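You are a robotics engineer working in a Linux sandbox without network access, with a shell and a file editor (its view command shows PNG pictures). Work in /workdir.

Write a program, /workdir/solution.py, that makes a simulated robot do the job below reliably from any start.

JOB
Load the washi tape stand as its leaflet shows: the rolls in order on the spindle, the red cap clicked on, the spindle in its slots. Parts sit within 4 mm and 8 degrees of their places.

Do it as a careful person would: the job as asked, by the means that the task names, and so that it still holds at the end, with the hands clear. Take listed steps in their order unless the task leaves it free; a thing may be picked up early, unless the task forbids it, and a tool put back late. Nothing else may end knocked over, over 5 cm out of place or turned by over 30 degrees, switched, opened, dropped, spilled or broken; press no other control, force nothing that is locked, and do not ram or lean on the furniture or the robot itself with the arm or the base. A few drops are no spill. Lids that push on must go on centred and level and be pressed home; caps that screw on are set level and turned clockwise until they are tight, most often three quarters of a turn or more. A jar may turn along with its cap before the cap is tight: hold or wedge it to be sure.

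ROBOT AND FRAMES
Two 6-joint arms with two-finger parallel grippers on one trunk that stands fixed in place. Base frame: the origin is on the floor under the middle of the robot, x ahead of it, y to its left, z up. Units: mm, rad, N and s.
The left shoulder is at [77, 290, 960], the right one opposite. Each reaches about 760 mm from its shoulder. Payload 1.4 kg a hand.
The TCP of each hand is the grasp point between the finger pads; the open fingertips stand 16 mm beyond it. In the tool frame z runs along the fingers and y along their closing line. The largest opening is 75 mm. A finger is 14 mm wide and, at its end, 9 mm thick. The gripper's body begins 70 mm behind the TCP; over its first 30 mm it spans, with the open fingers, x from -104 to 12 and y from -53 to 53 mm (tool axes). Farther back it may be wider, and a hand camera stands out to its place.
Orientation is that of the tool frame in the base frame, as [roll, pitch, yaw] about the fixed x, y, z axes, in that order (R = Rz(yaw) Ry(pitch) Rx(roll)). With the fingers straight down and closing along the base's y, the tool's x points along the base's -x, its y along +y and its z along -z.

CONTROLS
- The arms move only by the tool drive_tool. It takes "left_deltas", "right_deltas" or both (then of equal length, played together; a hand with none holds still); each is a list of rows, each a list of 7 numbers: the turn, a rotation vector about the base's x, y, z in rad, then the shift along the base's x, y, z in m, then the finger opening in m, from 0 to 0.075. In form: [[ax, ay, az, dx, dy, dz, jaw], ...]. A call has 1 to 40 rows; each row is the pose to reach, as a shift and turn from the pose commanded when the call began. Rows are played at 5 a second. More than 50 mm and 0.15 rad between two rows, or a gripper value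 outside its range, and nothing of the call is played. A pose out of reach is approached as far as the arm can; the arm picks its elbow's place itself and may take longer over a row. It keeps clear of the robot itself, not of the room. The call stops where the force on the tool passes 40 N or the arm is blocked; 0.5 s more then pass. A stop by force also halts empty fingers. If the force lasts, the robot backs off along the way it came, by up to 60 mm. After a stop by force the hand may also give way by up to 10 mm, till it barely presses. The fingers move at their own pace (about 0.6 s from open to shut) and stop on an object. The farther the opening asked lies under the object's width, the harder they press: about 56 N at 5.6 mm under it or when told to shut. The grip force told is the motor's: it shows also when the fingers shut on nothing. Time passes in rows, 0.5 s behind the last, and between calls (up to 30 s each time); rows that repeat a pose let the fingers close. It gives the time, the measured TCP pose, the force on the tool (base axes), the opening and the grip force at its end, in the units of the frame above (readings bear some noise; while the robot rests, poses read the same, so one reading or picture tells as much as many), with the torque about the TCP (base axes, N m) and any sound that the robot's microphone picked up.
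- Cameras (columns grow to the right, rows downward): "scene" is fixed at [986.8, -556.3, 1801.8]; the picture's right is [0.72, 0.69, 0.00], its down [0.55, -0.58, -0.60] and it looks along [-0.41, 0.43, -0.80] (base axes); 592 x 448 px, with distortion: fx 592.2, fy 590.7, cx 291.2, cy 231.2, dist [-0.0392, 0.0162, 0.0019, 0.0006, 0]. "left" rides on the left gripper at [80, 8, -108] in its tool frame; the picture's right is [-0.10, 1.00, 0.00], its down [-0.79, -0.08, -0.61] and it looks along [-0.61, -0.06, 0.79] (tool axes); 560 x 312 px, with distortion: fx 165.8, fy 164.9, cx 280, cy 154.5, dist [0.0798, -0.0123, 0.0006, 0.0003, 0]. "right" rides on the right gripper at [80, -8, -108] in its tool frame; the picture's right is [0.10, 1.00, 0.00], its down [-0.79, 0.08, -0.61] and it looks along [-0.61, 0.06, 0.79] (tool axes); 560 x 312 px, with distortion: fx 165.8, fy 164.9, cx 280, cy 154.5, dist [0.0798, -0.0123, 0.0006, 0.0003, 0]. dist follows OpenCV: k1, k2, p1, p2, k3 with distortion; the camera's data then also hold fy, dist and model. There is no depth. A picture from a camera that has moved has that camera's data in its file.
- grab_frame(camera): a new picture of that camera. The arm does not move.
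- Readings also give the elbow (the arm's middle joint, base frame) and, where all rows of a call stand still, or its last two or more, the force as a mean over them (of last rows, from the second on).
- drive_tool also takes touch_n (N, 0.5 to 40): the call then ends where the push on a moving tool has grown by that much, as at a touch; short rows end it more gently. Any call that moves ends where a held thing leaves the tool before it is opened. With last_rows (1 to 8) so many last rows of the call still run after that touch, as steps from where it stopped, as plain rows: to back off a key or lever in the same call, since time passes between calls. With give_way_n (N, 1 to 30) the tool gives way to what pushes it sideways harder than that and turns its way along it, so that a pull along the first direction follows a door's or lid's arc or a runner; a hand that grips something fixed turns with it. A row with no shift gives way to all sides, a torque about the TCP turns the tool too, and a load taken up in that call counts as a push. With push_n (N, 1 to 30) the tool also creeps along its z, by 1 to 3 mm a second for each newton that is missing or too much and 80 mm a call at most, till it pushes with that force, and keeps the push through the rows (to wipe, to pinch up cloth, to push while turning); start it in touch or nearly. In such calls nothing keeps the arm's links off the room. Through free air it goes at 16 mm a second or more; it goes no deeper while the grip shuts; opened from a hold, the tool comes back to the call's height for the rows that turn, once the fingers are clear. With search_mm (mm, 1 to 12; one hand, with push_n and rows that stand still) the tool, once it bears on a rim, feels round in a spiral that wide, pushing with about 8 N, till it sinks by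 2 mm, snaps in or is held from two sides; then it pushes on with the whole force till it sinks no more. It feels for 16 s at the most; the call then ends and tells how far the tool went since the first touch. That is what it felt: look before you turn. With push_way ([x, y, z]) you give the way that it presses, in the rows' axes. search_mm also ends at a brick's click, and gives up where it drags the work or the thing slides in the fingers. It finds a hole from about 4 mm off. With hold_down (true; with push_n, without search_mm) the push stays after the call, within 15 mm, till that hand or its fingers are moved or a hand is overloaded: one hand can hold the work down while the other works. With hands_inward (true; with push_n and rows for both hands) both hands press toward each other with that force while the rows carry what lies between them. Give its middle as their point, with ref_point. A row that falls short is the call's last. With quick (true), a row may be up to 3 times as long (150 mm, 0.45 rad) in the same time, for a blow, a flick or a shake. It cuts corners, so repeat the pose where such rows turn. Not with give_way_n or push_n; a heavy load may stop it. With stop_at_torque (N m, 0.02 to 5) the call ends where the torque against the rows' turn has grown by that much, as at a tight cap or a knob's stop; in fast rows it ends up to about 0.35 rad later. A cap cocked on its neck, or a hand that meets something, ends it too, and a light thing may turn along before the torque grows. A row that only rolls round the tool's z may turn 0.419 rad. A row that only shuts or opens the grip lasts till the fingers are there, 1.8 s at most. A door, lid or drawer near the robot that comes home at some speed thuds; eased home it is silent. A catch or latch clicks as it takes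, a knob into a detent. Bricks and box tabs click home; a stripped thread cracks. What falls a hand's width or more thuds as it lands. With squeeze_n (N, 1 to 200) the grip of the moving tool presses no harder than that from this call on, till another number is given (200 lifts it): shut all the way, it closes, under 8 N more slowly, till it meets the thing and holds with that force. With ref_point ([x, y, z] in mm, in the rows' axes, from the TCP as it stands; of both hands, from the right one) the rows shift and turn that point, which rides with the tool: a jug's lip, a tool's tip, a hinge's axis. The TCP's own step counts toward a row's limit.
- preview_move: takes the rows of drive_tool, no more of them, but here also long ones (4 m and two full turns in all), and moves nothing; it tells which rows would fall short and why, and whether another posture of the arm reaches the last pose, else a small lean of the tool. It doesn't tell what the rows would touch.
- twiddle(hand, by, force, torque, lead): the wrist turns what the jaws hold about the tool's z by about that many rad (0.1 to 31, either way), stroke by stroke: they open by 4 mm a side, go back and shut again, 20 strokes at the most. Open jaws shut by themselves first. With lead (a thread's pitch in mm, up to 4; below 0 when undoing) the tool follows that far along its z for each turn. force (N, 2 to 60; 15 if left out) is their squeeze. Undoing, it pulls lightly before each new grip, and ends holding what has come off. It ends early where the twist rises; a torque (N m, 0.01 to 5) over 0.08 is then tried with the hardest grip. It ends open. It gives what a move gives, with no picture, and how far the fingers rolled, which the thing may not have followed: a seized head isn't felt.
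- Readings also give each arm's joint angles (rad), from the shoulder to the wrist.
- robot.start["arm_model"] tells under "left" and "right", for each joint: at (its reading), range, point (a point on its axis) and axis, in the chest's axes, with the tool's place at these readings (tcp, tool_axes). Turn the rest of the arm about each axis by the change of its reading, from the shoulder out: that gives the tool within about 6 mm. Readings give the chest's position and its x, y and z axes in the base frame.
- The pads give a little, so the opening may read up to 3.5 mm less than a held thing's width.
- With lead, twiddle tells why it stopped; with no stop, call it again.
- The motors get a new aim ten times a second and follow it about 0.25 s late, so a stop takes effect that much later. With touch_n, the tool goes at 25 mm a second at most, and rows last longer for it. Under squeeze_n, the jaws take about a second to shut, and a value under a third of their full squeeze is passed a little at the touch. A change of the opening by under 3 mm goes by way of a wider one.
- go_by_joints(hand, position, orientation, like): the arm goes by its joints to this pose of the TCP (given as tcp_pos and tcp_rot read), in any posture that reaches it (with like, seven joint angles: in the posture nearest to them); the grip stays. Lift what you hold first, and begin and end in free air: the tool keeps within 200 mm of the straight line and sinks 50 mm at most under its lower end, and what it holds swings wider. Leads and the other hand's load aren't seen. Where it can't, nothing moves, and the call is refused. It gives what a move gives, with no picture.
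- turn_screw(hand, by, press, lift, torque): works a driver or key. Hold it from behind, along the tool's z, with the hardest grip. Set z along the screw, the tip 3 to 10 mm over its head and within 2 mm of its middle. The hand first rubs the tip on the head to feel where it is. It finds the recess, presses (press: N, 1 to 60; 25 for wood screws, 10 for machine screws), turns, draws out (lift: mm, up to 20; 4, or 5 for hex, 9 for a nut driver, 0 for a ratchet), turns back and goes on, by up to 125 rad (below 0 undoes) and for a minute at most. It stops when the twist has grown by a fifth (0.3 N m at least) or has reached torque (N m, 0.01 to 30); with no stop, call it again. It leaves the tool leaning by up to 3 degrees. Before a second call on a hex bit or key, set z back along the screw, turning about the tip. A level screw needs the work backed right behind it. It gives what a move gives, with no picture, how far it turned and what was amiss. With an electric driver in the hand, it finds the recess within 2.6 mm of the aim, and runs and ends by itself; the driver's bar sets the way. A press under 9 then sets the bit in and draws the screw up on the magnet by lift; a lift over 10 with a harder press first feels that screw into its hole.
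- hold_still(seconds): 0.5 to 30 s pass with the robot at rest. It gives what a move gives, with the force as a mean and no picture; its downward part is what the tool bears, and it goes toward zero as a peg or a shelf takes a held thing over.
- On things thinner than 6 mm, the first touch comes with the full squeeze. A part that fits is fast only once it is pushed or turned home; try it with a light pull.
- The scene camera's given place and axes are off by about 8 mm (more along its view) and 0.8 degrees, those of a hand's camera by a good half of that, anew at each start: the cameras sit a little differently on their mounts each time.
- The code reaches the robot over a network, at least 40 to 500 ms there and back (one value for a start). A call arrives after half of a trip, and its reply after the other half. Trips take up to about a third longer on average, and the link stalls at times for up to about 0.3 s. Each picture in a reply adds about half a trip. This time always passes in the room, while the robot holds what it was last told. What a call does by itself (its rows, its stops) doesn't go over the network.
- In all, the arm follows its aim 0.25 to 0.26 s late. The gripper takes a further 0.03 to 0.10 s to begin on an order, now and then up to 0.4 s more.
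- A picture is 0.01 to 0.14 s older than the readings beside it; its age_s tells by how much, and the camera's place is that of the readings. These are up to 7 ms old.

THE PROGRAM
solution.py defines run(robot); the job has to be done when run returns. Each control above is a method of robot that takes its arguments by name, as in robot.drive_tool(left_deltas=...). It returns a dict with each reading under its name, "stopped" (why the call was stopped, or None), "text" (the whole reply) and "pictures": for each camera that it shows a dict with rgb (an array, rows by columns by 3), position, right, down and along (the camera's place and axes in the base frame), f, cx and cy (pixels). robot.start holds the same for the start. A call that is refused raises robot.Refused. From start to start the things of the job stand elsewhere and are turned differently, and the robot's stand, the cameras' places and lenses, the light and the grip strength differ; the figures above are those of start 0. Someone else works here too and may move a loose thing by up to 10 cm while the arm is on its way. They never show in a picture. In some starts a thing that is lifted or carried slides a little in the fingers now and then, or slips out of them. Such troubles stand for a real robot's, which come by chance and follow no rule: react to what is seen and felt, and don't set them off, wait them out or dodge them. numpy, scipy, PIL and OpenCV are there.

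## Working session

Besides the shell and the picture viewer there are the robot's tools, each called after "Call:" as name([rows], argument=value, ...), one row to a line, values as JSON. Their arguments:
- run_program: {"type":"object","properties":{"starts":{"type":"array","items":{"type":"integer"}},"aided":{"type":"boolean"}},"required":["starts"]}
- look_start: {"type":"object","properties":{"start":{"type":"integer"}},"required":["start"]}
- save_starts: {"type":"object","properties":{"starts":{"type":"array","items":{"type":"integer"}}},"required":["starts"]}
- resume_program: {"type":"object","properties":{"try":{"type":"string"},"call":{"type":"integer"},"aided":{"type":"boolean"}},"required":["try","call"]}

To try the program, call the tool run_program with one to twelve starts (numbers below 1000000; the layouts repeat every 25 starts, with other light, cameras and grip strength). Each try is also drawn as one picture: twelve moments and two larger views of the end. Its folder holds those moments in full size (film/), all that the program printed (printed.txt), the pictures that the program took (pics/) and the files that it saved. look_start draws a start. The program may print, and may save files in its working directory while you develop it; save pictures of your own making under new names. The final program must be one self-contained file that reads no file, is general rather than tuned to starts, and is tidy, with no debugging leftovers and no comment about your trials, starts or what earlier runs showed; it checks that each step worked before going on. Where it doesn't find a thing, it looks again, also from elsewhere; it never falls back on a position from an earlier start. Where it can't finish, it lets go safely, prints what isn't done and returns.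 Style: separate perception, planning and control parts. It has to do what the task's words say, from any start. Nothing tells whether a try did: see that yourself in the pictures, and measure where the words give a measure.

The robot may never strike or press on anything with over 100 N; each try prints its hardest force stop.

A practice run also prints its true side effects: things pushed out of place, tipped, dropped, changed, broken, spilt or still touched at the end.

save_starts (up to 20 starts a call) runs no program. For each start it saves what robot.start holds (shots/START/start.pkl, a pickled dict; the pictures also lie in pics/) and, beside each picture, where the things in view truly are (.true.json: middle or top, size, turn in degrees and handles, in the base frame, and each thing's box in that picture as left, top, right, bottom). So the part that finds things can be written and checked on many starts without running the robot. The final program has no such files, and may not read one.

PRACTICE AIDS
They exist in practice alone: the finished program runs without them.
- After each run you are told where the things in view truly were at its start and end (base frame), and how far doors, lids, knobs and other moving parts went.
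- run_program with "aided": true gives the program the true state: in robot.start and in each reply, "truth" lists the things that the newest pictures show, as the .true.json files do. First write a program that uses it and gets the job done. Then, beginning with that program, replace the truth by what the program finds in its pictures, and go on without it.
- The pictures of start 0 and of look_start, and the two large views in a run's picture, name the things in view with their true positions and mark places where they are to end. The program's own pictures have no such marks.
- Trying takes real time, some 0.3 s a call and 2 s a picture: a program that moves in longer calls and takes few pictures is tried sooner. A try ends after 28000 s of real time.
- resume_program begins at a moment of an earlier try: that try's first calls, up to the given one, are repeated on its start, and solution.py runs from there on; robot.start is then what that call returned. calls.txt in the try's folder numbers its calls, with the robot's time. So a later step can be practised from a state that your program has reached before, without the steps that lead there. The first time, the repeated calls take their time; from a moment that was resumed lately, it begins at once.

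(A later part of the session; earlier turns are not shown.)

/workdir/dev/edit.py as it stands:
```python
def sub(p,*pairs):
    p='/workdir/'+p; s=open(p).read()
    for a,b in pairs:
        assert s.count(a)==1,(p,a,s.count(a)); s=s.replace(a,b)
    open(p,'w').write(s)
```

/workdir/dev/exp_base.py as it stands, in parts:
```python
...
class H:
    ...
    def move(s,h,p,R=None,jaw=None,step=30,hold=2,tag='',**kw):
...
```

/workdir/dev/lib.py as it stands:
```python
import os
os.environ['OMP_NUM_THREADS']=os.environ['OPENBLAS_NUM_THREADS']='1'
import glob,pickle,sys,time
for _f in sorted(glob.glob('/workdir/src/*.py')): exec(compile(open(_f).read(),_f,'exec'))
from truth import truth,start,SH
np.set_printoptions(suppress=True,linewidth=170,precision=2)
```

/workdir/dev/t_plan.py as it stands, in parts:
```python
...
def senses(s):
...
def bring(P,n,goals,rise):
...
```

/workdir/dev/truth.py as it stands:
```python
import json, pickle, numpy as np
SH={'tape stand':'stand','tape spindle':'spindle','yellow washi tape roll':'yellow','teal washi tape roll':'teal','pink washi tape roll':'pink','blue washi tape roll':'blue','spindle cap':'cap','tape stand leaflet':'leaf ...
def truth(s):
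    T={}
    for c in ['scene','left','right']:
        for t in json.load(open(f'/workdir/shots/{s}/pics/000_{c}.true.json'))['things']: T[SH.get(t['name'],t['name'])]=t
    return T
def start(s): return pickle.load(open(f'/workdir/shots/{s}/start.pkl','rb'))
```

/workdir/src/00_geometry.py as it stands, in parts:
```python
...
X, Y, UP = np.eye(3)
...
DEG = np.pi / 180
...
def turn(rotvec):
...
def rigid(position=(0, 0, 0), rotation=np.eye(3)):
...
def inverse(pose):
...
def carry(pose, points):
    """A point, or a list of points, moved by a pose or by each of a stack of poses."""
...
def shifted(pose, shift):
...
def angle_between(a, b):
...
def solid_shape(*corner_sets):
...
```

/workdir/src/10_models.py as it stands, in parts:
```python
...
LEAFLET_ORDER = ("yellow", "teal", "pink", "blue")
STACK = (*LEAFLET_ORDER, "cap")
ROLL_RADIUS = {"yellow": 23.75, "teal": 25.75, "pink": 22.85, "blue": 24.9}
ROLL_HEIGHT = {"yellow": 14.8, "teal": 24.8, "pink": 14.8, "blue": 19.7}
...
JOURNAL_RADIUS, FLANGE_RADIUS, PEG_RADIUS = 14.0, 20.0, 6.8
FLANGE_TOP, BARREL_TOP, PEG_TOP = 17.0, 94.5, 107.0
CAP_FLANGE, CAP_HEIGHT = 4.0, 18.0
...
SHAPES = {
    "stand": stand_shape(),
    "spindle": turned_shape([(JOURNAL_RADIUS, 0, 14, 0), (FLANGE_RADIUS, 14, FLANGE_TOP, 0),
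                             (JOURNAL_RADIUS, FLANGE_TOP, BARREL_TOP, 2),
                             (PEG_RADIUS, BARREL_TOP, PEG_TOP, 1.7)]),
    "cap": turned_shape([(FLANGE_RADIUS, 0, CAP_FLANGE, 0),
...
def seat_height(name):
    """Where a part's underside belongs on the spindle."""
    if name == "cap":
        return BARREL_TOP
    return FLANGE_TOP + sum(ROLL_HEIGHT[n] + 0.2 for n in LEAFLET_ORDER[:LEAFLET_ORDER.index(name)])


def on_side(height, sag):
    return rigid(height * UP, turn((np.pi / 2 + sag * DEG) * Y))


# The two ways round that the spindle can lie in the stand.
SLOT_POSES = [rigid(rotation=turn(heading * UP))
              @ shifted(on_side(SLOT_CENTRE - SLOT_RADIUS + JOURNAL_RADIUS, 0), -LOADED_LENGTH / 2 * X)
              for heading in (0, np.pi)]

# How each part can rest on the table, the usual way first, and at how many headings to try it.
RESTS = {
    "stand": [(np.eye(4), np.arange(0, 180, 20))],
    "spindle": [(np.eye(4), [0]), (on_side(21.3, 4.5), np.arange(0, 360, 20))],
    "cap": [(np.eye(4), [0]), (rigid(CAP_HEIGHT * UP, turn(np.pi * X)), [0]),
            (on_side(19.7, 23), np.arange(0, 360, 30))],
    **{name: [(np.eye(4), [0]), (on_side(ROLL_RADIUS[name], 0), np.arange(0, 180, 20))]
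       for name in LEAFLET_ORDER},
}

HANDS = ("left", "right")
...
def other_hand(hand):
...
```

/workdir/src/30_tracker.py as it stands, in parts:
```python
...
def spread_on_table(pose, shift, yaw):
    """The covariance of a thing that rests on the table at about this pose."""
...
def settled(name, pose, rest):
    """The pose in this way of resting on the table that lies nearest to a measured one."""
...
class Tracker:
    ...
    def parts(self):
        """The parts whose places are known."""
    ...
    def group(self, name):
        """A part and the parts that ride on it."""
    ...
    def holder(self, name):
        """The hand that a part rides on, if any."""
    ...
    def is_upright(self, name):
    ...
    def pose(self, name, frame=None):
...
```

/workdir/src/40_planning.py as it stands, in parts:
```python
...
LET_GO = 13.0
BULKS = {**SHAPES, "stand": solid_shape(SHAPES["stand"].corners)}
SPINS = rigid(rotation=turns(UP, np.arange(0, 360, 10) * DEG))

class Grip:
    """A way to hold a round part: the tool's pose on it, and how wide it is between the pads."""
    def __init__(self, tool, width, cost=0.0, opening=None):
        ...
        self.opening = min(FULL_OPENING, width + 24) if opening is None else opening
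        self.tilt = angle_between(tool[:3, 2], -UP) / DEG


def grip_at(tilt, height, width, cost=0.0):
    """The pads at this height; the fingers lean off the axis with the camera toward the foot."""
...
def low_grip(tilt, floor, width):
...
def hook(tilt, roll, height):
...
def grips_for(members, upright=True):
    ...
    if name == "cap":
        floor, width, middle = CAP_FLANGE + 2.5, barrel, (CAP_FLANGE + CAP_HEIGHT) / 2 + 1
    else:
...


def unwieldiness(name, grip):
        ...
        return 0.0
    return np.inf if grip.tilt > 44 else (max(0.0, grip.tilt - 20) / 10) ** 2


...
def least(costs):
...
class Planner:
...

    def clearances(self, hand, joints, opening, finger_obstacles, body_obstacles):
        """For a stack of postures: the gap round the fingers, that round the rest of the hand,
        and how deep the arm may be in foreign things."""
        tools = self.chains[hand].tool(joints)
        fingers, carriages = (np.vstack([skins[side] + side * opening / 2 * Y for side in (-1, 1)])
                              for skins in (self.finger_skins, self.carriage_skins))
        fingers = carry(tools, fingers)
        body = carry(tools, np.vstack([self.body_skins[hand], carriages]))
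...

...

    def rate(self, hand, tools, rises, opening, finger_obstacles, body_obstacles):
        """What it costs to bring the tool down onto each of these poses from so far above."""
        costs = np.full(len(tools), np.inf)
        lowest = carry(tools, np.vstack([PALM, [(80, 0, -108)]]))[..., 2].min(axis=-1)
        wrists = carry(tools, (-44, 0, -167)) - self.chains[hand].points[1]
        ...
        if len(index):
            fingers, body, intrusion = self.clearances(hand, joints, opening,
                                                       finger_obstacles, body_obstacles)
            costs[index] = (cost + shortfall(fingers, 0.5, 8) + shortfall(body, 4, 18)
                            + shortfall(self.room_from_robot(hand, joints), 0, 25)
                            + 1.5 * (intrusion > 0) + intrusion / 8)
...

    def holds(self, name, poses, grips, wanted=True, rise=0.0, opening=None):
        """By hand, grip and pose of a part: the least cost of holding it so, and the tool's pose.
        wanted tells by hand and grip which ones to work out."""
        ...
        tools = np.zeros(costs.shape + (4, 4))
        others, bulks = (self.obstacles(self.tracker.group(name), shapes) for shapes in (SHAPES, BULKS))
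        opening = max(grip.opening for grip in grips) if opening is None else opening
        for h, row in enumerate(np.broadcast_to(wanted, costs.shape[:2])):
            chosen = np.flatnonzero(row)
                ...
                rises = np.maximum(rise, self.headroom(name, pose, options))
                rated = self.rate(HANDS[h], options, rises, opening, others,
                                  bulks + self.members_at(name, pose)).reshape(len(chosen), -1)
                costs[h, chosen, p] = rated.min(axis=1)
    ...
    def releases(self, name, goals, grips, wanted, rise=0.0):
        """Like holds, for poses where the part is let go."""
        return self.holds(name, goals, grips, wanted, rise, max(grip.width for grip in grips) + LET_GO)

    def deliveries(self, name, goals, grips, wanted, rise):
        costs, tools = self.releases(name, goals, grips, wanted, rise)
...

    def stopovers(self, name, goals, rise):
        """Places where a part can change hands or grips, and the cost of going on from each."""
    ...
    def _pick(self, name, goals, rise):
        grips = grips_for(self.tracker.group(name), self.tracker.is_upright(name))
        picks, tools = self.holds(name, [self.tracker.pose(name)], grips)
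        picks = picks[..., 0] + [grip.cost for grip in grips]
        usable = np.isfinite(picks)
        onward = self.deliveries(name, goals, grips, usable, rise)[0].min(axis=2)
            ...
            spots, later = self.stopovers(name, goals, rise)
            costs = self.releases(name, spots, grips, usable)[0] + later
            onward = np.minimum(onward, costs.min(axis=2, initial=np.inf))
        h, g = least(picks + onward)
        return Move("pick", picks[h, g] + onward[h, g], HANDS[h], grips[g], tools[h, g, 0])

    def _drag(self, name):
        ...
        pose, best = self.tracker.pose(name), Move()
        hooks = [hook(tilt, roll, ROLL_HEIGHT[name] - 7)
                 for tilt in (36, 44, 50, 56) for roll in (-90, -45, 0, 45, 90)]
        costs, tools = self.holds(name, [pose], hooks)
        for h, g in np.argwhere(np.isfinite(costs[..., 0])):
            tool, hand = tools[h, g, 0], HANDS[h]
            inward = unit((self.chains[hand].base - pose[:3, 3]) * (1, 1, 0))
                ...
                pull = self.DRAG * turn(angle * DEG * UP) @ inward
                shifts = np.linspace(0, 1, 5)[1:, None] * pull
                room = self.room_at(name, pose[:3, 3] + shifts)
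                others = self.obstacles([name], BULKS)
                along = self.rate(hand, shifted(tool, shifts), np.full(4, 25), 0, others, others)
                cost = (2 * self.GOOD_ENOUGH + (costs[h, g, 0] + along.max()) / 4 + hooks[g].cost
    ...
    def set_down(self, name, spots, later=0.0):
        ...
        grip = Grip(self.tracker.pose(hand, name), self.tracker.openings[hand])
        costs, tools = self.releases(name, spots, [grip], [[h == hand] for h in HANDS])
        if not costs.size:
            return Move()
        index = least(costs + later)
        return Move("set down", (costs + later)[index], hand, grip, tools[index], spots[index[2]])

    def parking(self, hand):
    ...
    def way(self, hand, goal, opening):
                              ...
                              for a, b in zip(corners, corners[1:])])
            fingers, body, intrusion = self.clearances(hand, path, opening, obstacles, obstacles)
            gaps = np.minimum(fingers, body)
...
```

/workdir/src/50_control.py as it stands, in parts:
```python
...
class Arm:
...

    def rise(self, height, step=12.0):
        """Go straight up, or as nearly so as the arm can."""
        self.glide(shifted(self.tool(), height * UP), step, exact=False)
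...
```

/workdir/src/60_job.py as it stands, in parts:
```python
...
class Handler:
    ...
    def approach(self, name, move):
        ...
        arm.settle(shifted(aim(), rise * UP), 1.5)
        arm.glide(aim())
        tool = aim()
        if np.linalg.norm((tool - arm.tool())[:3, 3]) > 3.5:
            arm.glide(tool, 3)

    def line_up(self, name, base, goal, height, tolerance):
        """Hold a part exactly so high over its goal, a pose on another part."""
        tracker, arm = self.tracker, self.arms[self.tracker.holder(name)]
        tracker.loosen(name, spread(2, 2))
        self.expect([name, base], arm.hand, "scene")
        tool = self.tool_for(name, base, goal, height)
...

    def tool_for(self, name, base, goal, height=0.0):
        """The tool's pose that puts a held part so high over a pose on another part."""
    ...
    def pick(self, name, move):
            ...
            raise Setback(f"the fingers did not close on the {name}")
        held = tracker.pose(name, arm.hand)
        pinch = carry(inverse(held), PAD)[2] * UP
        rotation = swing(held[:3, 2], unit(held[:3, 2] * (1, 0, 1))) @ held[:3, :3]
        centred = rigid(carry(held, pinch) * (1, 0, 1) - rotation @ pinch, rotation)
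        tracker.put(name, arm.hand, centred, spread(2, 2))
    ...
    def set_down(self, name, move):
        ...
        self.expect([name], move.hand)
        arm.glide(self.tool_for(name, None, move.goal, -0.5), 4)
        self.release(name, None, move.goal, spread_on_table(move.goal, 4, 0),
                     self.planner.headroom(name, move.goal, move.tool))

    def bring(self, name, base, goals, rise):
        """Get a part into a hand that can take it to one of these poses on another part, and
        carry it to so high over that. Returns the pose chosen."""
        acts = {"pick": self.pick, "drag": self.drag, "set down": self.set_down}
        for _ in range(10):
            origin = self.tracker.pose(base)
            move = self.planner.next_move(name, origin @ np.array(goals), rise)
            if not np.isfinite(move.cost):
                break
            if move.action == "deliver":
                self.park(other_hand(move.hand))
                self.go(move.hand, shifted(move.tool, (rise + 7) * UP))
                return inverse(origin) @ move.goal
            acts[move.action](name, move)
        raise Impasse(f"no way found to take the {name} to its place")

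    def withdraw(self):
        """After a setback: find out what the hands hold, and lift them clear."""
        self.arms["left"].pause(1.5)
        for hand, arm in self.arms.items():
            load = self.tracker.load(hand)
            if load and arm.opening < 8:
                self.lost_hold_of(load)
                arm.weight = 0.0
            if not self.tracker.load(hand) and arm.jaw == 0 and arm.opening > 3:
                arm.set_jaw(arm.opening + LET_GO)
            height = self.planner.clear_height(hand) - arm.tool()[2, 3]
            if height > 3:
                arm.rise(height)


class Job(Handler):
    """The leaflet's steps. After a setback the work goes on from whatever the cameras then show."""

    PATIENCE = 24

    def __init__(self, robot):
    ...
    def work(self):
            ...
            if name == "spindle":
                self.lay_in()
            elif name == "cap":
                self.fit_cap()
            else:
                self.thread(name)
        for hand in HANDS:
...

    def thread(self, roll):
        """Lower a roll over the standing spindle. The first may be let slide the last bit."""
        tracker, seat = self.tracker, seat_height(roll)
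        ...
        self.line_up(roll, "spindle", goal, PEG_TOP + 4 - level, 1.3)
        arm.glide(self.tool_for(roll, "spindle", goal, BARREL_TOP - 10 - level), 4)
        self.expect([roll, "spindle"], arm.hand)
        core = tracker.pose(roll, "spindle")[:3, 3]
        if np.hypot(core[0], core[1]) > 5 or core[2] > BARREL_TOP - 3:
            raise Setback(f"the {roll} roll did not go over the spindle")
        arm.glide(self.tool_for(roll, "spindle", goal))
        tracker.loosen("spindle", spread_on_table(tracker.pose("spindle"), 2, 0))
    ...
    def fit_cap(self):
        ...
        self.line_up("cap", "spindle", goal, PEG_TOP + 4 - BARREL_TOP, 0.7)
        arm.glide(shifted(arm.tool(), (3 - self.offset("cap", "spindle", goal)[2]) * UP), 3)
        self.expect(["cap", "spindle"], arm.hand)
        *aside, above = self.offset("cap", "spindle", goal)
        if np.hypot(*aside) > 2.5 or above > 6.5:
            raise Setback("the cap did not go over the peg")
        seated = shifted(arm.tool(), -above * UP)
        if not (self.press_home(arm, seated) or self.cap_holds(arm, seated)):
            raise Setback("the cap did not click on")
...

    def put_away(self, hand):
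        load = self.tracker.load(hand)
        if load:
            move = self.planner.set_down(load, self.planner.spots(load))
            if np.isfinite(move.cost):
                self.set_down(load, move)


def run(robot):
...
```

```bash
cd /workdir && python3 - <<'EOF'
import sys; sys.path.insert(0,'dev')
from edit import sub
sub('src/40_planning.py',
('''    def clearances(self, hand, joints, opening, finger_obstacles, body_obstacles):
        """For a stack of postures: the gap round the fingers, that round the rest of the hand,
        and how deep the arm may be in foreign things."""
        tools = self.chains[hand].tool(joints)
        fingers, carriages = (np.vstack([skins[side] + side * opening / 2 * Y for side in (-1, 1)])
                              for skins in (self.finger_skins, self.carriage_skins))
''','''    def clearances(self, hand, joints, openings, finger_obstacles, body_obstacles):
        """For a stack of postures: the gap round the fingers at all these openings, that round
        the rest of the hand, and how deep the arm may be in foreign things."""
        tools = self.chains[hand].tool(joints)
        fingers, carriages = (np.vstack([skins[side] + side * opening / 2 * Y
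                                         for side in (-1, 1) for opening in set(openings)])
                              for skins in (self.finger_skins, self.carriage_skins))
'''),
('def rate(self, hand, tools, rises, opening, finger','def rate(self, hand, tools, rises, openings, finger'),
('self.clearances(hand, joints, opening,\n','self.clearances(hand, joints, openings,\n'),
('''rise=0.0, opening=None):
        """By hand''','''rise=0.0, openings=None):
        """By hand'''),
('''        opening = max(grip.opening for grip in grips) if opening is None else opening
''','''        openings = openings or [max(grip.opening for grip in grips)]
'''),
('options, rises, opening, others','options, rises, openings, others'),
('''        return self.holds(name, goals, grips, wanted, rise, max(grip.width for grip in grips) + LET_GO)
''','''        widths = [grip.width for grip in grips]
        return self.holds(name, goals, grips, wanted, rise, [min(widths), max(widths) + LET_GO])
'''),
('np.full(4, 25), 0, others, others)','np.full(4, 25), [0], others, others)'),
('self.clearances(hand, path, opening, obstacles','self.clearances(hand, path, [opening], obstacles'),
('CAP_FLANGE + 2.5, barrel','CAP_FLANGE + 3, barrel'),
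)
sub('src/50_control.py',
('''    def rise(self, height, step=12.0):
''','''    def descend(self, tool):
        """Glide down through free air, and learn from how that ends."""
        goal = self._posture_for(tool)
        way = goal - self.joints
        self.glide(tool)
        self._learn(goal, np.sign(way) * (np.abs(way) > 0.01))

    def rise(self, height, step=12.0):
'''))
sub('src/60_job.py',
('''        arm.glide(aim())
        tool = aim()
        if np.linalg.norm((tool - arm.tool())[:3, 3]) > 3.5:
            arm.glide(tool, 3)
''','''        tool = aim()
        for tolerance in (2.8, 3.4, 4.2):
            arm.descend(tool)
            tool = aim()
            if np.linalg.norm((tool - arm.tool())[:3, 3]) < tolerance:
                return
            arm.rise(15)
        raise Stuck(hand, move.tool, f"the fingers won't come down round the {name}")
'''),
('''    def tool_for(self,''','''    def feed(self, name, goal, mouth, play):
        """Lower a lined-up part past the height where it goes over the spindle, in steps so
        short that it can't tip the spindle over by landing on it."""
        arm = self.arms[self.tracker.holder(name)]
        for depth in (5, 9):
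            arm.glide(self.tool_for(name, "spindle", goal, mouth - depth), 4)
            self.expect([name, "spindle"], arm.hand)
            *aside, above = self.offset(name, "spindle", goal)
            if np.hypot(*aside) > play:
                break
            if above < mouth - 3:
                return
        raise Setback(f"the {name} did not go over the spindle")

    def tool_for(self,'''),
('''        arm.glide(self.tool_for(roll, "spindle", goal, BARREL_TOP - 10 - level), 4)
        self.expect([roll, "spindle"], arm.hand)
        core = tracker.pose(roll, "spindle")[:3, 3]
        if np.hypot(core[0], core[1]) > 5 or core[2] > BARREL_TOP - 3:
            raise Setback(f"the {roll} roll did not go over the spindle")
''','''        self.feed(roll, goal, BARREL_TOP - level, 4.5)
'''),
('''        arm.glide(shifted(arm.tool(), (3 - self.offset("cap", "spindle", goal)[2]) * UP), 3)
        self.expect(["cap", "spindle"], arm.hand)
        *aside, above = self.offset("cap", "spindle", goal)
        if np.hypot(*aside) > 2.5 or above > 6.5:
            raise Setback("the cap did not go over the peg")
        seated = shifted(arm.tool(), -above * UP)
''','''        self.feed("cap", goal, PEG_TOP - BARREL_TOP - 1, 3)
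        seated = shifted(arm.tool(), -self.offset("cap", "spindle", goal)[2] * UP)
'''))
EOF
cd dev && python3 t_plan.py 6 20
```

```text
6  ye 1.7l35 te 0.0r20 pi 0.9l20 bl 0.5l12 ca 0.1l12 | 3.4r35/SET DOWN/l40 39s
20  ye 8.8r20 te  FAIL pi 0.5l12 bl 0.6l12 ca 0.1l20 | 0.5r46 20s
```

Call:
look_start(start=20)

```text
t: 0.0
left_tcp_pos: [353.7, 479.9, 951.6]
left_tcp_rot: [3.128, 0.007, -3.131]
left_force: [-0.1, 0.2, -0.1]
left_moment: [0.01, 0.02, 0.03]
left_gripper_width: 75.0
left_gripper_force: 0.0
left_joint angles: [-0.487, 0.421, 0.0, 1.426, 1.283, 1.581, -0.476]
left_elbow: [173.5, 363.6, 1203.7]
right_tcp_pos: [337.5, -204.2, 952.7]
right_tcp_rot: [3.133, 0.003, -3.136]
right_force: [-0.1, -0.6, 0.1]
right_moment: [0.01, 0.0, 0.0]
right_gripper_width: 74.9
right_gripper_force: 0.0
right_joint angles: [0.286, 0.241, 0.0, 1.663, 1.232, 1.564, 0.283]
right_elbow: [139.0, -278.9, 1216.1]
chest position: [-0.1, -0.1, 960.0]
chest axes: [[1.0, 0.0, 0.0], [0.0, 1.0, 0.0], [0.0, 0.0, 1.0]]
pictures: runs/020_start20/pics/000_scene.png, runs/020_start20/pics/000_right.png, runs/020_start20/pics/000_left.png
```

View /workdir/runs/020_start20/pics/000_scene.png

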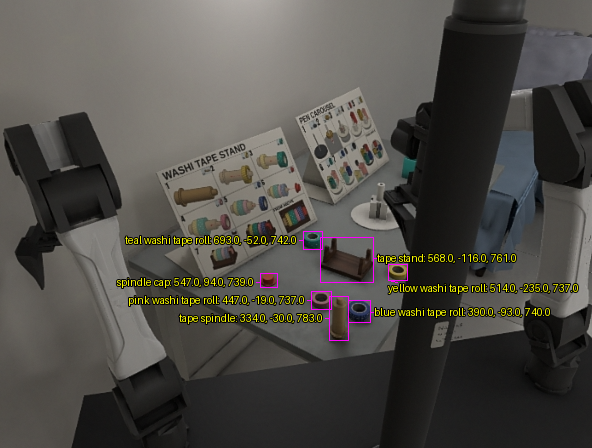

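```bash
cd /workdir/dev && python3 - <<'EOF'
from lib import *
for s in (20,):
    T=truth(s)
    for n,t in T.items(): print(n,t['centre'],t.get('turn'))
EOF
```

```text
stand [568.0, -116.0, 761.0] None
spindle [334.0, -30.0, 783.0] None
yellow [514.0, -235.0, 737.0] None
teal [693.0, -52.0, 742.0] None
pink [447.0, -19.0, 737.0] None
blue [390.0, -93.0, 740.0] None
cap [547.0, 94.0, 739.0] None
```

```bash
cd /workdir/dev && cat > t_why.py <<'EOF'
from t_plan import *
s,name=int(sys.argv[1]),sys.argv[2]
tr,g=senses(s); P=Planner(tr,g); pose=tr.pose(name); print(pose[:3,3],tr.pose('stand')[:3,3],np.degrees(np.arctan2(*tr.pose('stand')[1::-1,0])), tr.chains['right'].low,tr.chains['right'].high)
grips=grips_for([name])[4:]+[hook(t,r,ROLL_HEIGHT[name]-7) for t in (36,44,50,56) for r in(-90,-45,0,45,90)]
for h in HANDS:
  for k,gr in enumerate(grips):
    tools=pose@SPINS@gr.tool; q,c=P.reach(h,tools); ok=np.isfinite(c)
    if not ok.any(): continue
    q2,c2=P.reach(h,shifted(tools,35*UP),q); ok&=np.isfinite(c2)
    o=P.obstacles([name]); b=P.obstacles([name],BULKS)
    f,bd,i=P.clearances(h,q[ok],[gr.opening],o,o); bb=P.clearances(h,q[ok],[gr.opening],b,b)
    print(h,k,round(gr.tilt),'spins',np.flatnonzero(ok),'c',c[ok].round(1),'fing',f.round(),'body',bd.round(),'bulk',bb[1].round(),'intr',i.round())
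EOF
python3 t_why.py 20 teal
```

```text
[703.45 -49.04 729.98] [ 576.77 -114.45  729.99] 48.6229713502364 [-2.58 -1.54  0.46 -1.54  0.03 -2.06] [3.02 2.06 3.05 1.54 3.11 2.06]
left 20 56 spins [34 35] c [1.7 1.6] fing [14. 14.] body [16. 11.] bulk [2. 2.] intr [8. 0.]
left 24 56 spins [31 32] c [1.8 1.6] fing [12.  4.] body [-5. -5.] bulk [ -6. -17.] intr [29.  0.]
right 3 50 spins [2 3] c [1.  1.3] fing [12. 12.] body [3. 3.] bulk [-30. -30.] intr [39. 21.]
right 4 53 spins [0 1 2 3 4] c [1.3 0.4 0.2 0.3 0.9] fing [12. 12. 12. 12. 12.] body [-1. -4. -5. -5. -5.] bulk [ -1. -15. -31. -29. -17.] intr [45. 31. 26.  7. 18.]
right 10 44 spins [2 3 4 5] c [0.8 0.7 0.8 1.4] fing [16. 16. 16. 15.] body [-5. -5. -5. -5.] bulk [-14. -12. -14. -19.] intr [ 0.  0. 15.  0.]
right 14 44 spins [0 1 2 3] c [1.5 0.7 0.7 1.4] fing [12. 15. 16. 16.] body [-4. -5. -5. -5.] bulk [-17. -13. -13. -13.] intr [15.  0.  0.  0.]
right 15 50 spins [1 2 3 4 5] c [0.7 0.6 0.7 0.8 1.1] fing [15. 15. 15. 15. 15.] body [-4. -3. -4. -4. -5.] bulk [-16. -18. -18. -18. -24.] intr [0. 0. 0. 9. 0.]
right 16 50 spins [2 3 4 5] c [0.5 0.3 0.4 0.9] fing [13. 13. 13. 13.] body [-1. -5. -4. -5.] bulk [ -2. -11. -16. -10.] intr [ 0. 23.  1.  9.]
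right 17 50 spins [2 3] c [1.  1.2] fing [16. 16.] body [8. 8.] bulk [-30. -30.] intr [37. 19.]
right 18 50 spins [ 0  1  2  3 35] c [0.5 0.3 0.4 1.2 1.2] fing [13. 13. 13. 13. 13.] body [-5. -4. -1.  5. -4.] bulk [-12. -15.  -4.  -2.  -5.] intr [24.  0.  5.  0. 35.]
right 19 50 spins [0 1 2 3] c [1.3 0.7 0.6 0.6] fing [10. 15. 15. 15.] body [-5. -5. -5. -4.] bulk [-22. -19. -19. -19.] intr [0. 0. 0. 0.]
right 20 56 spins [0 1 2 3 4 5] c [1.4 0.5 0.6 0.7 0.8 1. ] fing [14. 14. 14. 14. 14. 14.] body [-3. -5. -5. -4. -5. -4.] bulk [ -5. -19. -23. -23. -27. -28.] intr [0. 0. 0. 0. 0. 0.]
right 21 56 spins [1 2 3 4 5 6] c [0.3 0.1 0.2 0.3 0.4 1. ] fing [12. 12. 12. 12. 12. 12.] body [ 4. -3. -5. -4. -4. -4.] bulk [-25.  -9. -17. -22. -16.  -8.] intr [ 0.  0. 15.  0.  0.  0.]
right 22 56 spins [0 1 2 3 4] c [0.6 0.1 0.1 0.1 0.4] fing [16. 16. 16. 16. 16.] body [-4. -7. -7. -7. -7.] bulk [ -4. -18. -28. -30. -17.] intr [ 0. 25. 21.  2.  0.]
right 23 56 spins [ 0  1  2  3  4 34 35] c [0.3 0.2 0.1 0.2 1.2 1.5 0.5] fing [12. 12. 12. 12. 12. 12. 12.] body [-4. -5. -4.  0.  4. -5. -4.] bulk [-15. -20.  -9. -11. -26.  -6. -10.] intr [0. 0. 0. 0. 0. 0. 0.]
right 24 56 spins [0 1 2 3 4] c [1.1 0.7 0.6 0.5 0.9] fing [10. 14. 14. 14. 14.] body [-5. -5. -5. -5. -4.] bulk [-27. -26. -24. -23. -11.] intr [0. 0. 0. 0. 0.]
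```

```bash
cd /workdir && cut -c1-200 runs/019_start20/trace.txt | grep -v "settle\|glide" | head -50
```

```text
[0] SURVEY st(574, -113, 760) sp(338, -28, 783) ca(551, 97, 738) ye(521, -233, 737) te(700, -47, 742) pi(451, -16, 737) bl(395, -91, 739) lost 
[0] PLAN yellow pick 9.0 right 12 [ 521. -234.  730.] 
[1]   travel left 2 [ 237.  317. 1015.] miss [-3.2  1.7  0.5] [0.1 0.1 0.2] F [-1.5, 0.6, -0.1]
[2]   travel right 2 [ 518. -234.  790.] miss [-2.4  0.1  0.2] [-0.2  0.2  0.2] F [-1.8, -0.5, -1.0]
[3]   look right st93 ca98 ye97
[6]   look right st85 ye97
[8]   look right st78 ye94
[9]   jaw 0 46.2
[11]   look right st82 ye95 te44 | yellow-spindle [ 179.6 -205.9  -25. ] tilt 1 grip 12 [ 4.  0. 20.] TRUE [ 177. -207.  -24.] tilt 0/0
[11] PLAN yellow deliver 0.5 right 12 [ 521. -233.  751.] [342. -27. 765.]
[12]   travel right 3 [345. -23. 894.] miss [ 4.   4.3 -3.5] [ 0.7 -0.6  0.2] F [1.3, 2.3, 0.7]
[14]   look right st78 sp97 ca83 ye95 te79 pi99 bl90 | yellow-spindle [ 2.9  2.9 96.2] tilt 1 grip 12 [ 4.  0. 20.] TRUE [ 4.  3. 96.] tilt 1/0
[14]   look scene st79 sp92 ca91 ye92 pi94 bl96 | yellow-spindle [ 3.   3.  96.2] tilt 1 grip 12 [ 4.  0. 20.] TRUE [ 4.  3. 96.] tilt 1/0
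[18]   look right st82 sp91 ca95 ye96 te84 pi93 bl95 | yellow-spindle [-0.4 -1.2 63.8] tilt 0 grip 12 [ 4.  0. 20.] TRUE [ 0. -1. 64.] tilt 1/0
[22]   look right st82 sp91 ca90 ye92 te82 pi92 bl91 | yellow-spindle [-0.6 -0.2 65.4] tilt 0 grip 12 [ 4.  0. 20.] TRUE [ 0.  0. 65.] tilt 1/0
[24]   look right st82 sp90 ca92 ye95 te76 pi98 bl93 | yellow-spindle [ 0.1 -0.5 40.2] tilt 1 grip 12 [ 4.  0. 20.] TRUE [ 1.  0. 40.] tilt 1/0
[26]   jaw 60 59.2
[28]   look right st79 sp93 ca92 ye99 te84 pi97 bl90
[28] PLAN teal pick inf left 5 [705. -44. 730.] 
[28] SETBACK no way found to take the teal to its place
[32]   look scene st78 sp64 ca92 ye97 pi97 bl90
[32]   look left  st64 sp0!0.1 ca79 ye88 te56 pi67
[32]   look right st79 sp93 ca92 ye99 te89 pi98 bl89
[32] SURVEY st(578, -109, 760) sp(342, -26, 783) ca(554, 100, 738) te(704, -42, 742) pi(454, -14, 737) bl(398, -89, 740) lost 
[32] PLAN teal pick inf left 5 [704. -43. 730.] 
[32] SETBACK no way found to take the teal to its place
[36]   look scene st78 sp66 ca92 ye95 pi91 bl87
[36]   look left  st65 sp0!0.1 ca83 ye84 te57 pi70
[36]   look right st78 sp92 ca92 ye99 te85 pi98 bl89
[36] SURVEY st(578, -109, 760) sp(342, -27, 783) ca(554, 100, 738) te(704, -42, 742) pi(454, -14, 737) bl(398, -89, 740) lost 
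[36] PLAN teal pick inf left 5 [705. -43. 730.] 
[36] SETBACK no way found to take the teal to its place
[38]   travel right 2 [ 239. -314. 1016.] miss [-1.2  1.2  1.2] [-0.3 -0.4 -0. ] F [-0.6, 0.3, -0.3]
```

```bash
cd /workdir && grep -n -B6 -A16 "left the tool" runs/019_start10/trace.txt | cut -c1-250; grep -h ODD runs/01[89]_*/trace.txt | sed 's/^\[[0-9]*\]//' | cut -c1-110 | sort | uniq -c | sort -rn | head -20
```

```text
32-[34]   glide miss [ 0.5  0.6 -0.1] [ 0.1 -0.2  0.2] F [-1.9, 1.6, -0.5]
33-[35]   look left  st58 sp76 ye75 te96 pi91
34-[36]   jaw 0 50.7
35-[37]   glide miss [-2.3  1.5 -5.9] [ 0.4  0.8 -0. ] F [1.8, -1.8, -0.5]
36-[38]   look left  st61 sp62 ye89 te94 pi92 | teal-spindle [ 88.8 -33.6 -21.5] tilt 1 grip 20 [ 7. -0. 24.] TRUE [ 89. -36. -22.] tilt 1/0
37-[38] PLAN teal deliver 0.0 left 20 [528.  22. 750.] [439.  56. 764.]
38:[39]    ODD drive_tool stopped in row 10 (left hand): the held thing left the tool; the commanded pose is now the measured one {}
39:[39] SETBACK the left arm did not get there: stopped in row 10 (left hand): the held thing left the tool; the commanded pose is now the measured one
40-[43]   look scene st90 sp35!0.1 ca96 ye98 pi96
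41-[43]   look left  st60 sp99 ye0!0.1 pi98
42-[43]   look right st67 ye81 pi68 bl74
43-[43]   find teal tumbled True [534.  19. 730.]
44-[43] SURVEY st(551, 155, 761) sp(440, 56, 783) ca(519, 273, 738) te(533, 19, 742) pi(547, -85, 737) bl(383, 169, 739) lost 
45-[43] PLAN teal pick 0.1 left 20 [534.  19. 730.] 
46-[45]   travel left 2 [530.  21. 795.] miss [-1.9  0.1 -2.9] [ 0.3  0.6 -0.1] F [4.1, -2.8, 0.3]
47-[46]   look left  st71 sp80 ye96 te98 pi98
48-[49]   settle miss [-0.4 -1.  -1.5] [0.  0.1 0.1] F [2.4, -1.1, 0.2]
49-[50]   look left  st63 sp91 ye95 te98 pi99
50-[51]   glide miss [ 0.5 -1.2  1.9] [-0.  -0.1  0.1] F [0.7, -0.7, 0.9]
51-[52]   look left  st61 sp90 ye91 te97 pi98
52-[53]   jaw 0 49.8
53-[54]   glide miss [-1.5  0.6 -4.9] [ 0.4  0.7 -0.1] F [1.9, -1.3, -0.1]
54-[55]   look left  st61 sp90 ye93 te96 pi94 | teal-spindle [ 91.2 -36.1 -21.3] tilt 1 grip 20 [ 9. -0. 26.] TRUE [ 91. -39. -21.] tilt 1/0
55-[55] PLAN teal deliver 0.0 left 20 [531.  20. 750.] [440.  56. 764.]
     11     ODD drive_tool None {'heard': 'snap'}
      1     ODD drive_tool stopped in row 10 (left hand): the held thing left the tool; the commanded pose is now the 
```

```bash
cd /workdir && python3 - <<'EOF'
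import sys; sys.path.insert(0,'dev')
from edit import sub
sub('src/10_models.py',
('''# The two ways round that''','''def upside_down(name):
    """The pose of a roll or the cap that is turned over where it stands."""
    return rigid(2 * SHAPES[name].middle[2] * UP, turn(np.pi * X))


# The two ways round that'''),
('''(rigid(CAP_HEIGHT * UP, turn(np.pi * X)), [0]),
            (on_side(19.7, 23), np.arange(0, 360, 30))],''','''(upside_down("cap"), [0]), (on_side(19.7, 23), np.arange(0, 360, 30))],'''))
sub('src/40_planning.py',
('''BULKS = {**SHAPES, "stand": solid_shape(SHAPES["stand"].corners)}
''','''STEEPEST_FALL = 55.0
BULKS = {**SHAPES, "stand": solid_shape(SHAPES["stand"].corners)}
'''),
('''        self.tilt = angle_between(tool[:3, 2], -UP) / DEG
''','''        self.tilt = np.arctan2(-tool[2, 0], -tool[2, 2]) / DEG
'''),
('''    if name == "cap":
        floor, width, middle = CAP_FLANGE + 3, barrel, (CAP_FLANGE + CAP_HEIGHT) / 2 + 1
    else:
        floor, width = max(3.0, ROLL_HEIGHT[name] - 17), 2 * ROLL_RADIUS[name]
        middle = ROLL_HEIGHT[name] / 2
    if upright:
        return [low_grip(tilt, floor, width) for tilt in (5, 12, 20, 28, 35, 41, 46, 50, 53)]
    return [grip_at(tilt, middle, width) for tilt in (-75, -55, -40, 40, 50, 60, 75, 90)]
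''','''    if name == "cap":
        floor, width = CAP_FLANGE + 3, barrel
        across = [grip_at(tilt, CAP_FLANGE / 2, 2 * FLANGE_RADIUS)
                  for tilt in (-165, -140, -110, -85, -70, 80, 92, 105, 120, 150, 180)]
    else:
        floor, width = max(3.0, ROLL_HEIGHT[name] - 17), 2 * ROLL_RADIUS[name]
        across = [grip_at(tilt, ROLL_HEIGHT[name] / 2, width) for tilt in (-55, 62, 75, 90, 102)]
    grips = [low_grip(tilt, floor, width) for tilt in (5, 12, 20, 28, 35, 41, 46, 50, 53)]
    return grips if upright else grips[::2] + across


def slanted(name, grip):
    """A grip as the table sees it, for each slant at which the part can be set down. From a
    slant it falls upright when let go; from a steep one it at least ends on its side."""
    grips, shape = [Grip(grip.tool, grip.width)], SHAPES[name]
    if name != "spindle" and not -15 < grip.tilt < 55:
        for tilt in (50, 42) if grip.tilt > 0 else (-12, -24):
            slant = grip.tilt - tilt
            rotation = turn(slant * DEG * grip.tool[:3, 1])
            middle, lowest = rotation @ shape.middle, (shape.corners @ rotation[2]).min()
            cost = abs(slant) / 25 + 5 * (abs(slant) > STEEPEST_FALL)
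            grips.append(Grip(rigid((*-middle[:2], -lowest), rotation) @ grip.tool, grip.width, cost))
    return grips
'''),
('np.inf if grip.tilt > 44 else','np.inf if abs(grip.tilt) > 44 else'),
('''            costs[index] = (cost + shortfall(fingers, 0.5, 8) + shortfall(body, 4, 18)
''','''            hemmed_in = self.gaps(carry(tools[index], self.body_skins[hand][::3]), stand) < 4
            costs[index] = (cost + shortfall(fingers, 0.5, 8) + shortfall(body, 4, 18) + 2 * hemmed_in
'''),
('''        costs = np.full(len(tools), np.inf)
        lowest''','''        costs, stand = np.full(len(tools), np.inf), self.obstacles(("spindle", *STACK), BULKS)
        lowest'''),
('''        others, bulks = (self.obstacles(self.tracker.group(name), shapes) for shapes in (SHAPES, BULKS))
''','''        others = self.obstacles(self.tracker.group(name))
'''),
('bulks + self.members_at(name, pose))','others + self.members_at(name, pose))'),
('''    def deliveries(self,''','''    def set_downs(self, name, spots, grips, wanted):
        """Like releases, for the best slant of the part with each grip."""
        options = [(g, option) for g, grip in enumerate(grips) for option in slanted(name, grip)]
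        owners, options = np.array([g for g, _ in options]), [option for _, option in options]
        costs, tools = self.releases(name, spots, options, np.array(wanted)[:, owners])
        costs += np.array([[option.cost] for option in options])
        best = np.stack([np.where(owners[:, None] == g, costs, np.inf).argmin(axis=1)
                         for g in range(len(grips))], axis=1)
        return (np.where(owners[best] == np.arange(len(grips))[:, None],
                         np.take_along_axis(costs, best, axis=1), np.inf),
                np.take_along_axis(tools, best[..., None, None], axis=1))

    def deliveries(self,'''),
('''        grips = grips_for(self.tracker.group(name), self.tracker.is_upright(name))
        picks, tools = self.holds(name, [self.tracker.pose(name)], grips)
        picks = picks[..., 0] + [grip.cost for grip in grips]
        usable''','''        upright, poses = self.tracker.is_upright(name), [self.tracker.pose(name)]
        if name in LEAFLET_ORDER and not upright:
            poses.append(poses[0] @ upside_down(name))
        grips = grips_for(self.tracker.group(name), upright)
        costs, tools = self.holds(name, poses, grips)
        picks, ways_up = costs.min(axis=2) + [grip.cost for grip in grips], costs.argmin(axis=2)
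        usable'''),
('costs = self.releases(name, spots, grips, usable)[0] + later','costs = self.set_downs(name, spots, grips, usable)[0] + later'),
('HANDS[h], grips[g], tools[h, g, 0])','HANDS[h], grips[g], tools[h, g, ways_up[h, g]])'),
('''        hooks = [hook(tilt, roll, ROLL_HEIGHT[name] - 7)
                 for tilt in (36, 44, 50, 56) for roll in (-90, -45, 0, 45, 90)]
        costs, tools = self.holds(name, [pose], hooks)
''','''        hooks = [hook(tilt, roll, ROLL_HEIGHT[name] - 7)
                 for tilt in (36, 44, 50, 56, 60) for roll in (-90, -68, -45, 0, 45, 68, 90)]
        costs, tools = self.holds(name, [pose], hooks)
        others = self.obstacles([name])
'''),
('''                shifts = np.linspace(0, 1, 5)[1:, None] * pull
''','''                shifts = np.linspace(0, 1, 7)[1:, None] * pull
'''),
('''                others = self.obstacles([name], BULKS)
''',''),
('np.full(4, 25), [0]','np.full(6, 25), [0]'),
('''        costs, tools = self.releases(name, spots, [grip], [[h == hand] for h in HANDS])
        if not costs.size:
            return Move()
        index = least(costs + later)
        return Move("set down", (costs + later)[index], hand, grip, tools[index], spots[index[2]])
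''','''        if not spots:
            return Move()
        costs, tools = self.set_downs(name, spots, [grip], [[h == hand] for h in HANDS])
        index = least(costs + later)
        return Move("set down", (costs + later)[index], hand, grip, tools[index],
                    tools[index] @ inverse(grip.tool))
'''),
)
EOF
cd dev && cat > t_shift.py <<'EOF'
from t_plan import *
s,name=int(sys.argv[1]),sys.argv[2]
for d in [(0,0),(-10,0),(5,5),(5,-8),(-5,-10),(-5,10)]:
    tr,g=senses(s)
    for n in tr.parts(): tr.local[n]=shifted(tr.local[n],(*d,0))
    P=Planner(tr,g); t0=time.time(); h=seat_height(name)
    print(d,bring(P,name,[shifted(tr.pose('spindle'),(h+2)*UP)],PEG_TOP+15-h)[0],'%.0fs'%(time.time()-t0),flush=True)
EOF
python3 t_shift.py 20 teal
```

```text
(0, 0) 11.0/DRAG//DRAG/l41 14s
(-10, 0) 9.5/DRAG/l46 5s
(5, 5) 11.1/DRAG//DRAG/l41 13s
(5, -8)  FAIL 2s
(-5, -10) 10.5/DRAG/l46 4s
(-5, 10) 9.4/DRAG/l46 4s
```

```bash
cd /workdir && python3 - <<'EOF'
import sys; sys.path.insert(0,'dev')
from edit import sub
sub('src/40_planning.py',
('''    def stopovers(self,''','''    def loading_cost(self, pose):
        """What it would cost to fit the cap with the spindle at this pose."""
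        grips = grips_for(["cap"])
        return self.deliveries("cap", [shifted(pose, BARREL_TOP * UP)], grips, True, 30)[0].min()

    def stopovers(self,'''))
sub('src/60_job.py',
('''        held = tracker.pose(name, arm.hand)
        pinch''','''        held = tracker.pose(name, arm.hand)
        if name in LEAFLET_ORDER and not -65 < Grip(inverse(held), 0).tilt < 115:
            held = held @ upside_down(name)
        pinch'''),
('''        arm.glide(self.tool_for(name, None, move.goal, -0.5), 4)
        self.release(name, None, move.goal, spread_on_table(move.goal, 4, 0),
                     self.planner.headroom(name, move.goal, move.tool))

    def bring(self, name, base, goals, rise):
        """Get a part into a hand that can take it to one of these poses on another part, and
        carry it to so high over that. Returns the pose chosen."""
        acts = {"pick": self.pick, "drag": self.drag, "set down": self.set_down}
        for _ in range(10):
            origin = self.tracker.pose(base)
            move = self.planner.next_move(name, origin @ np.array(goals), rise)
            if not np.isfinite(move.cost):
                break
            if move.action == "deliver":
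                self.park(other_hand(move.hand))
                self.go(move.hand, shifted(move.tool, (rise + 7) * UP))
                return inverse(origin) @ move.goal
            acts[move.action](name, move)
        raise Impasse(f"no way found to take the {name} to its place")
''','''        arm.glide(self.tool_for(name, None, move.goal, -0.5), 4)
        rest, slant = settled(name, move.goal, np.eye(4)), angle_between(move.goal[:3, 2], UP)
        self.release(name, None, rest, spread_on_table(rest, 4 + 10 * slant, 0),
                     self.planner.headroom(name, move.goal, move.tool))
        if slant > STEEPEST_FALL * DEG:
            self.lost_hold_of(name)
            raise Setback(f"the {name} is turned only halfway up")

    def put_away(self, hand):
        """Set down whatever a hand holds."""
        load = self.tracker.load(hand)
        if load:
            move = self.planner.set_down(load, self.planner.spots(load))
            if not np.isfinite(move.cost):
                raise Impasse(f"no place found to set the {load} down")
            self.set_down(load, move)

    def fetch(self, name, base, goals, rise):
        """Get a part into a hand that can take it to one of these poses on another part or on
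        the table. Returns the move that does that."""
        for hand in HANDS:
            if self.tracker.load(hand) != name:
                self.put_away(hand)
        acts = {"pick": self.pick, "drag": self.drag, "set down": self.set_down}
        for _ in range(10):
            move = self.planner.next_move(name, self.tracker.pose(base) @ np.array(goals), rise)
            if not np.isfinite(move.cost):
                break
            if move.action == "deliver":
                self.park(other_hand(move.hand))
                return move
            acts[move.action](name, move)
        raise Impasse(f"no way found to take the {name} to its place")

    def bring(self, name, base, goals, rise):
        """Carry a part to so high over one of these poses on another part. Returns that pose."""
        move = self.fetch(name, base, goals, rise)
        self.go(move.hand, shifted(move.tool, (rise + 7) * UP))
        return inverse(self.tracker.pose(base)) @ move.goal
'''),
('''                self.lay_in()
            elif name == "cap":
''','''                self.lay_in()
            elif not self.spindle_is_ready():
                self.set_up_spindle()
            elif name == "cap":
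'''),
('''    def thread(self, roll):
''','''    def spindle_is_ready(self):
        """Whether the spindle stands on the table where the arms can load it."""
        pose = self.tracker.pose("spindle")
        return (self.tracker.is_upright("spindle") and not self.tracker.holder("spindle")
                and np.isfinite(self.planner.loading_cost(pose)))

    def set_up_spindle(self):
        """Stand the spindle on a free place that the arms reach well."""
        spots = [spot for spot in self.planner.spots("spindle")
                 if self.planner.loading_cost(spot) < Planner.GOOD_ENOUGH]
        if not spots:
            raise Impasse("no place found to stand the spindle on")
        self.set_down("spindle", self.fetch("spindle", None, spots, 30))

    def thread(self, roll):
'''),
('''
    def put_away(self, hand):
        load = self.tracker.load(hand)
        if load:
            move = self.planner.set_down(load, self.planner.spots(load))
            if np.isfinite(move.cost):
                self.set_down(load, move)
''',''))
EOF
grep -n "def is_upright" -A3 src/30_tracker.py
```

```text
109:    def is_upright(self, name):
110-        return angle_between(self.pose(name)[:3, 2], UP) < 12 * DEG
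111-
112-    def true_joints(self, hand):
```

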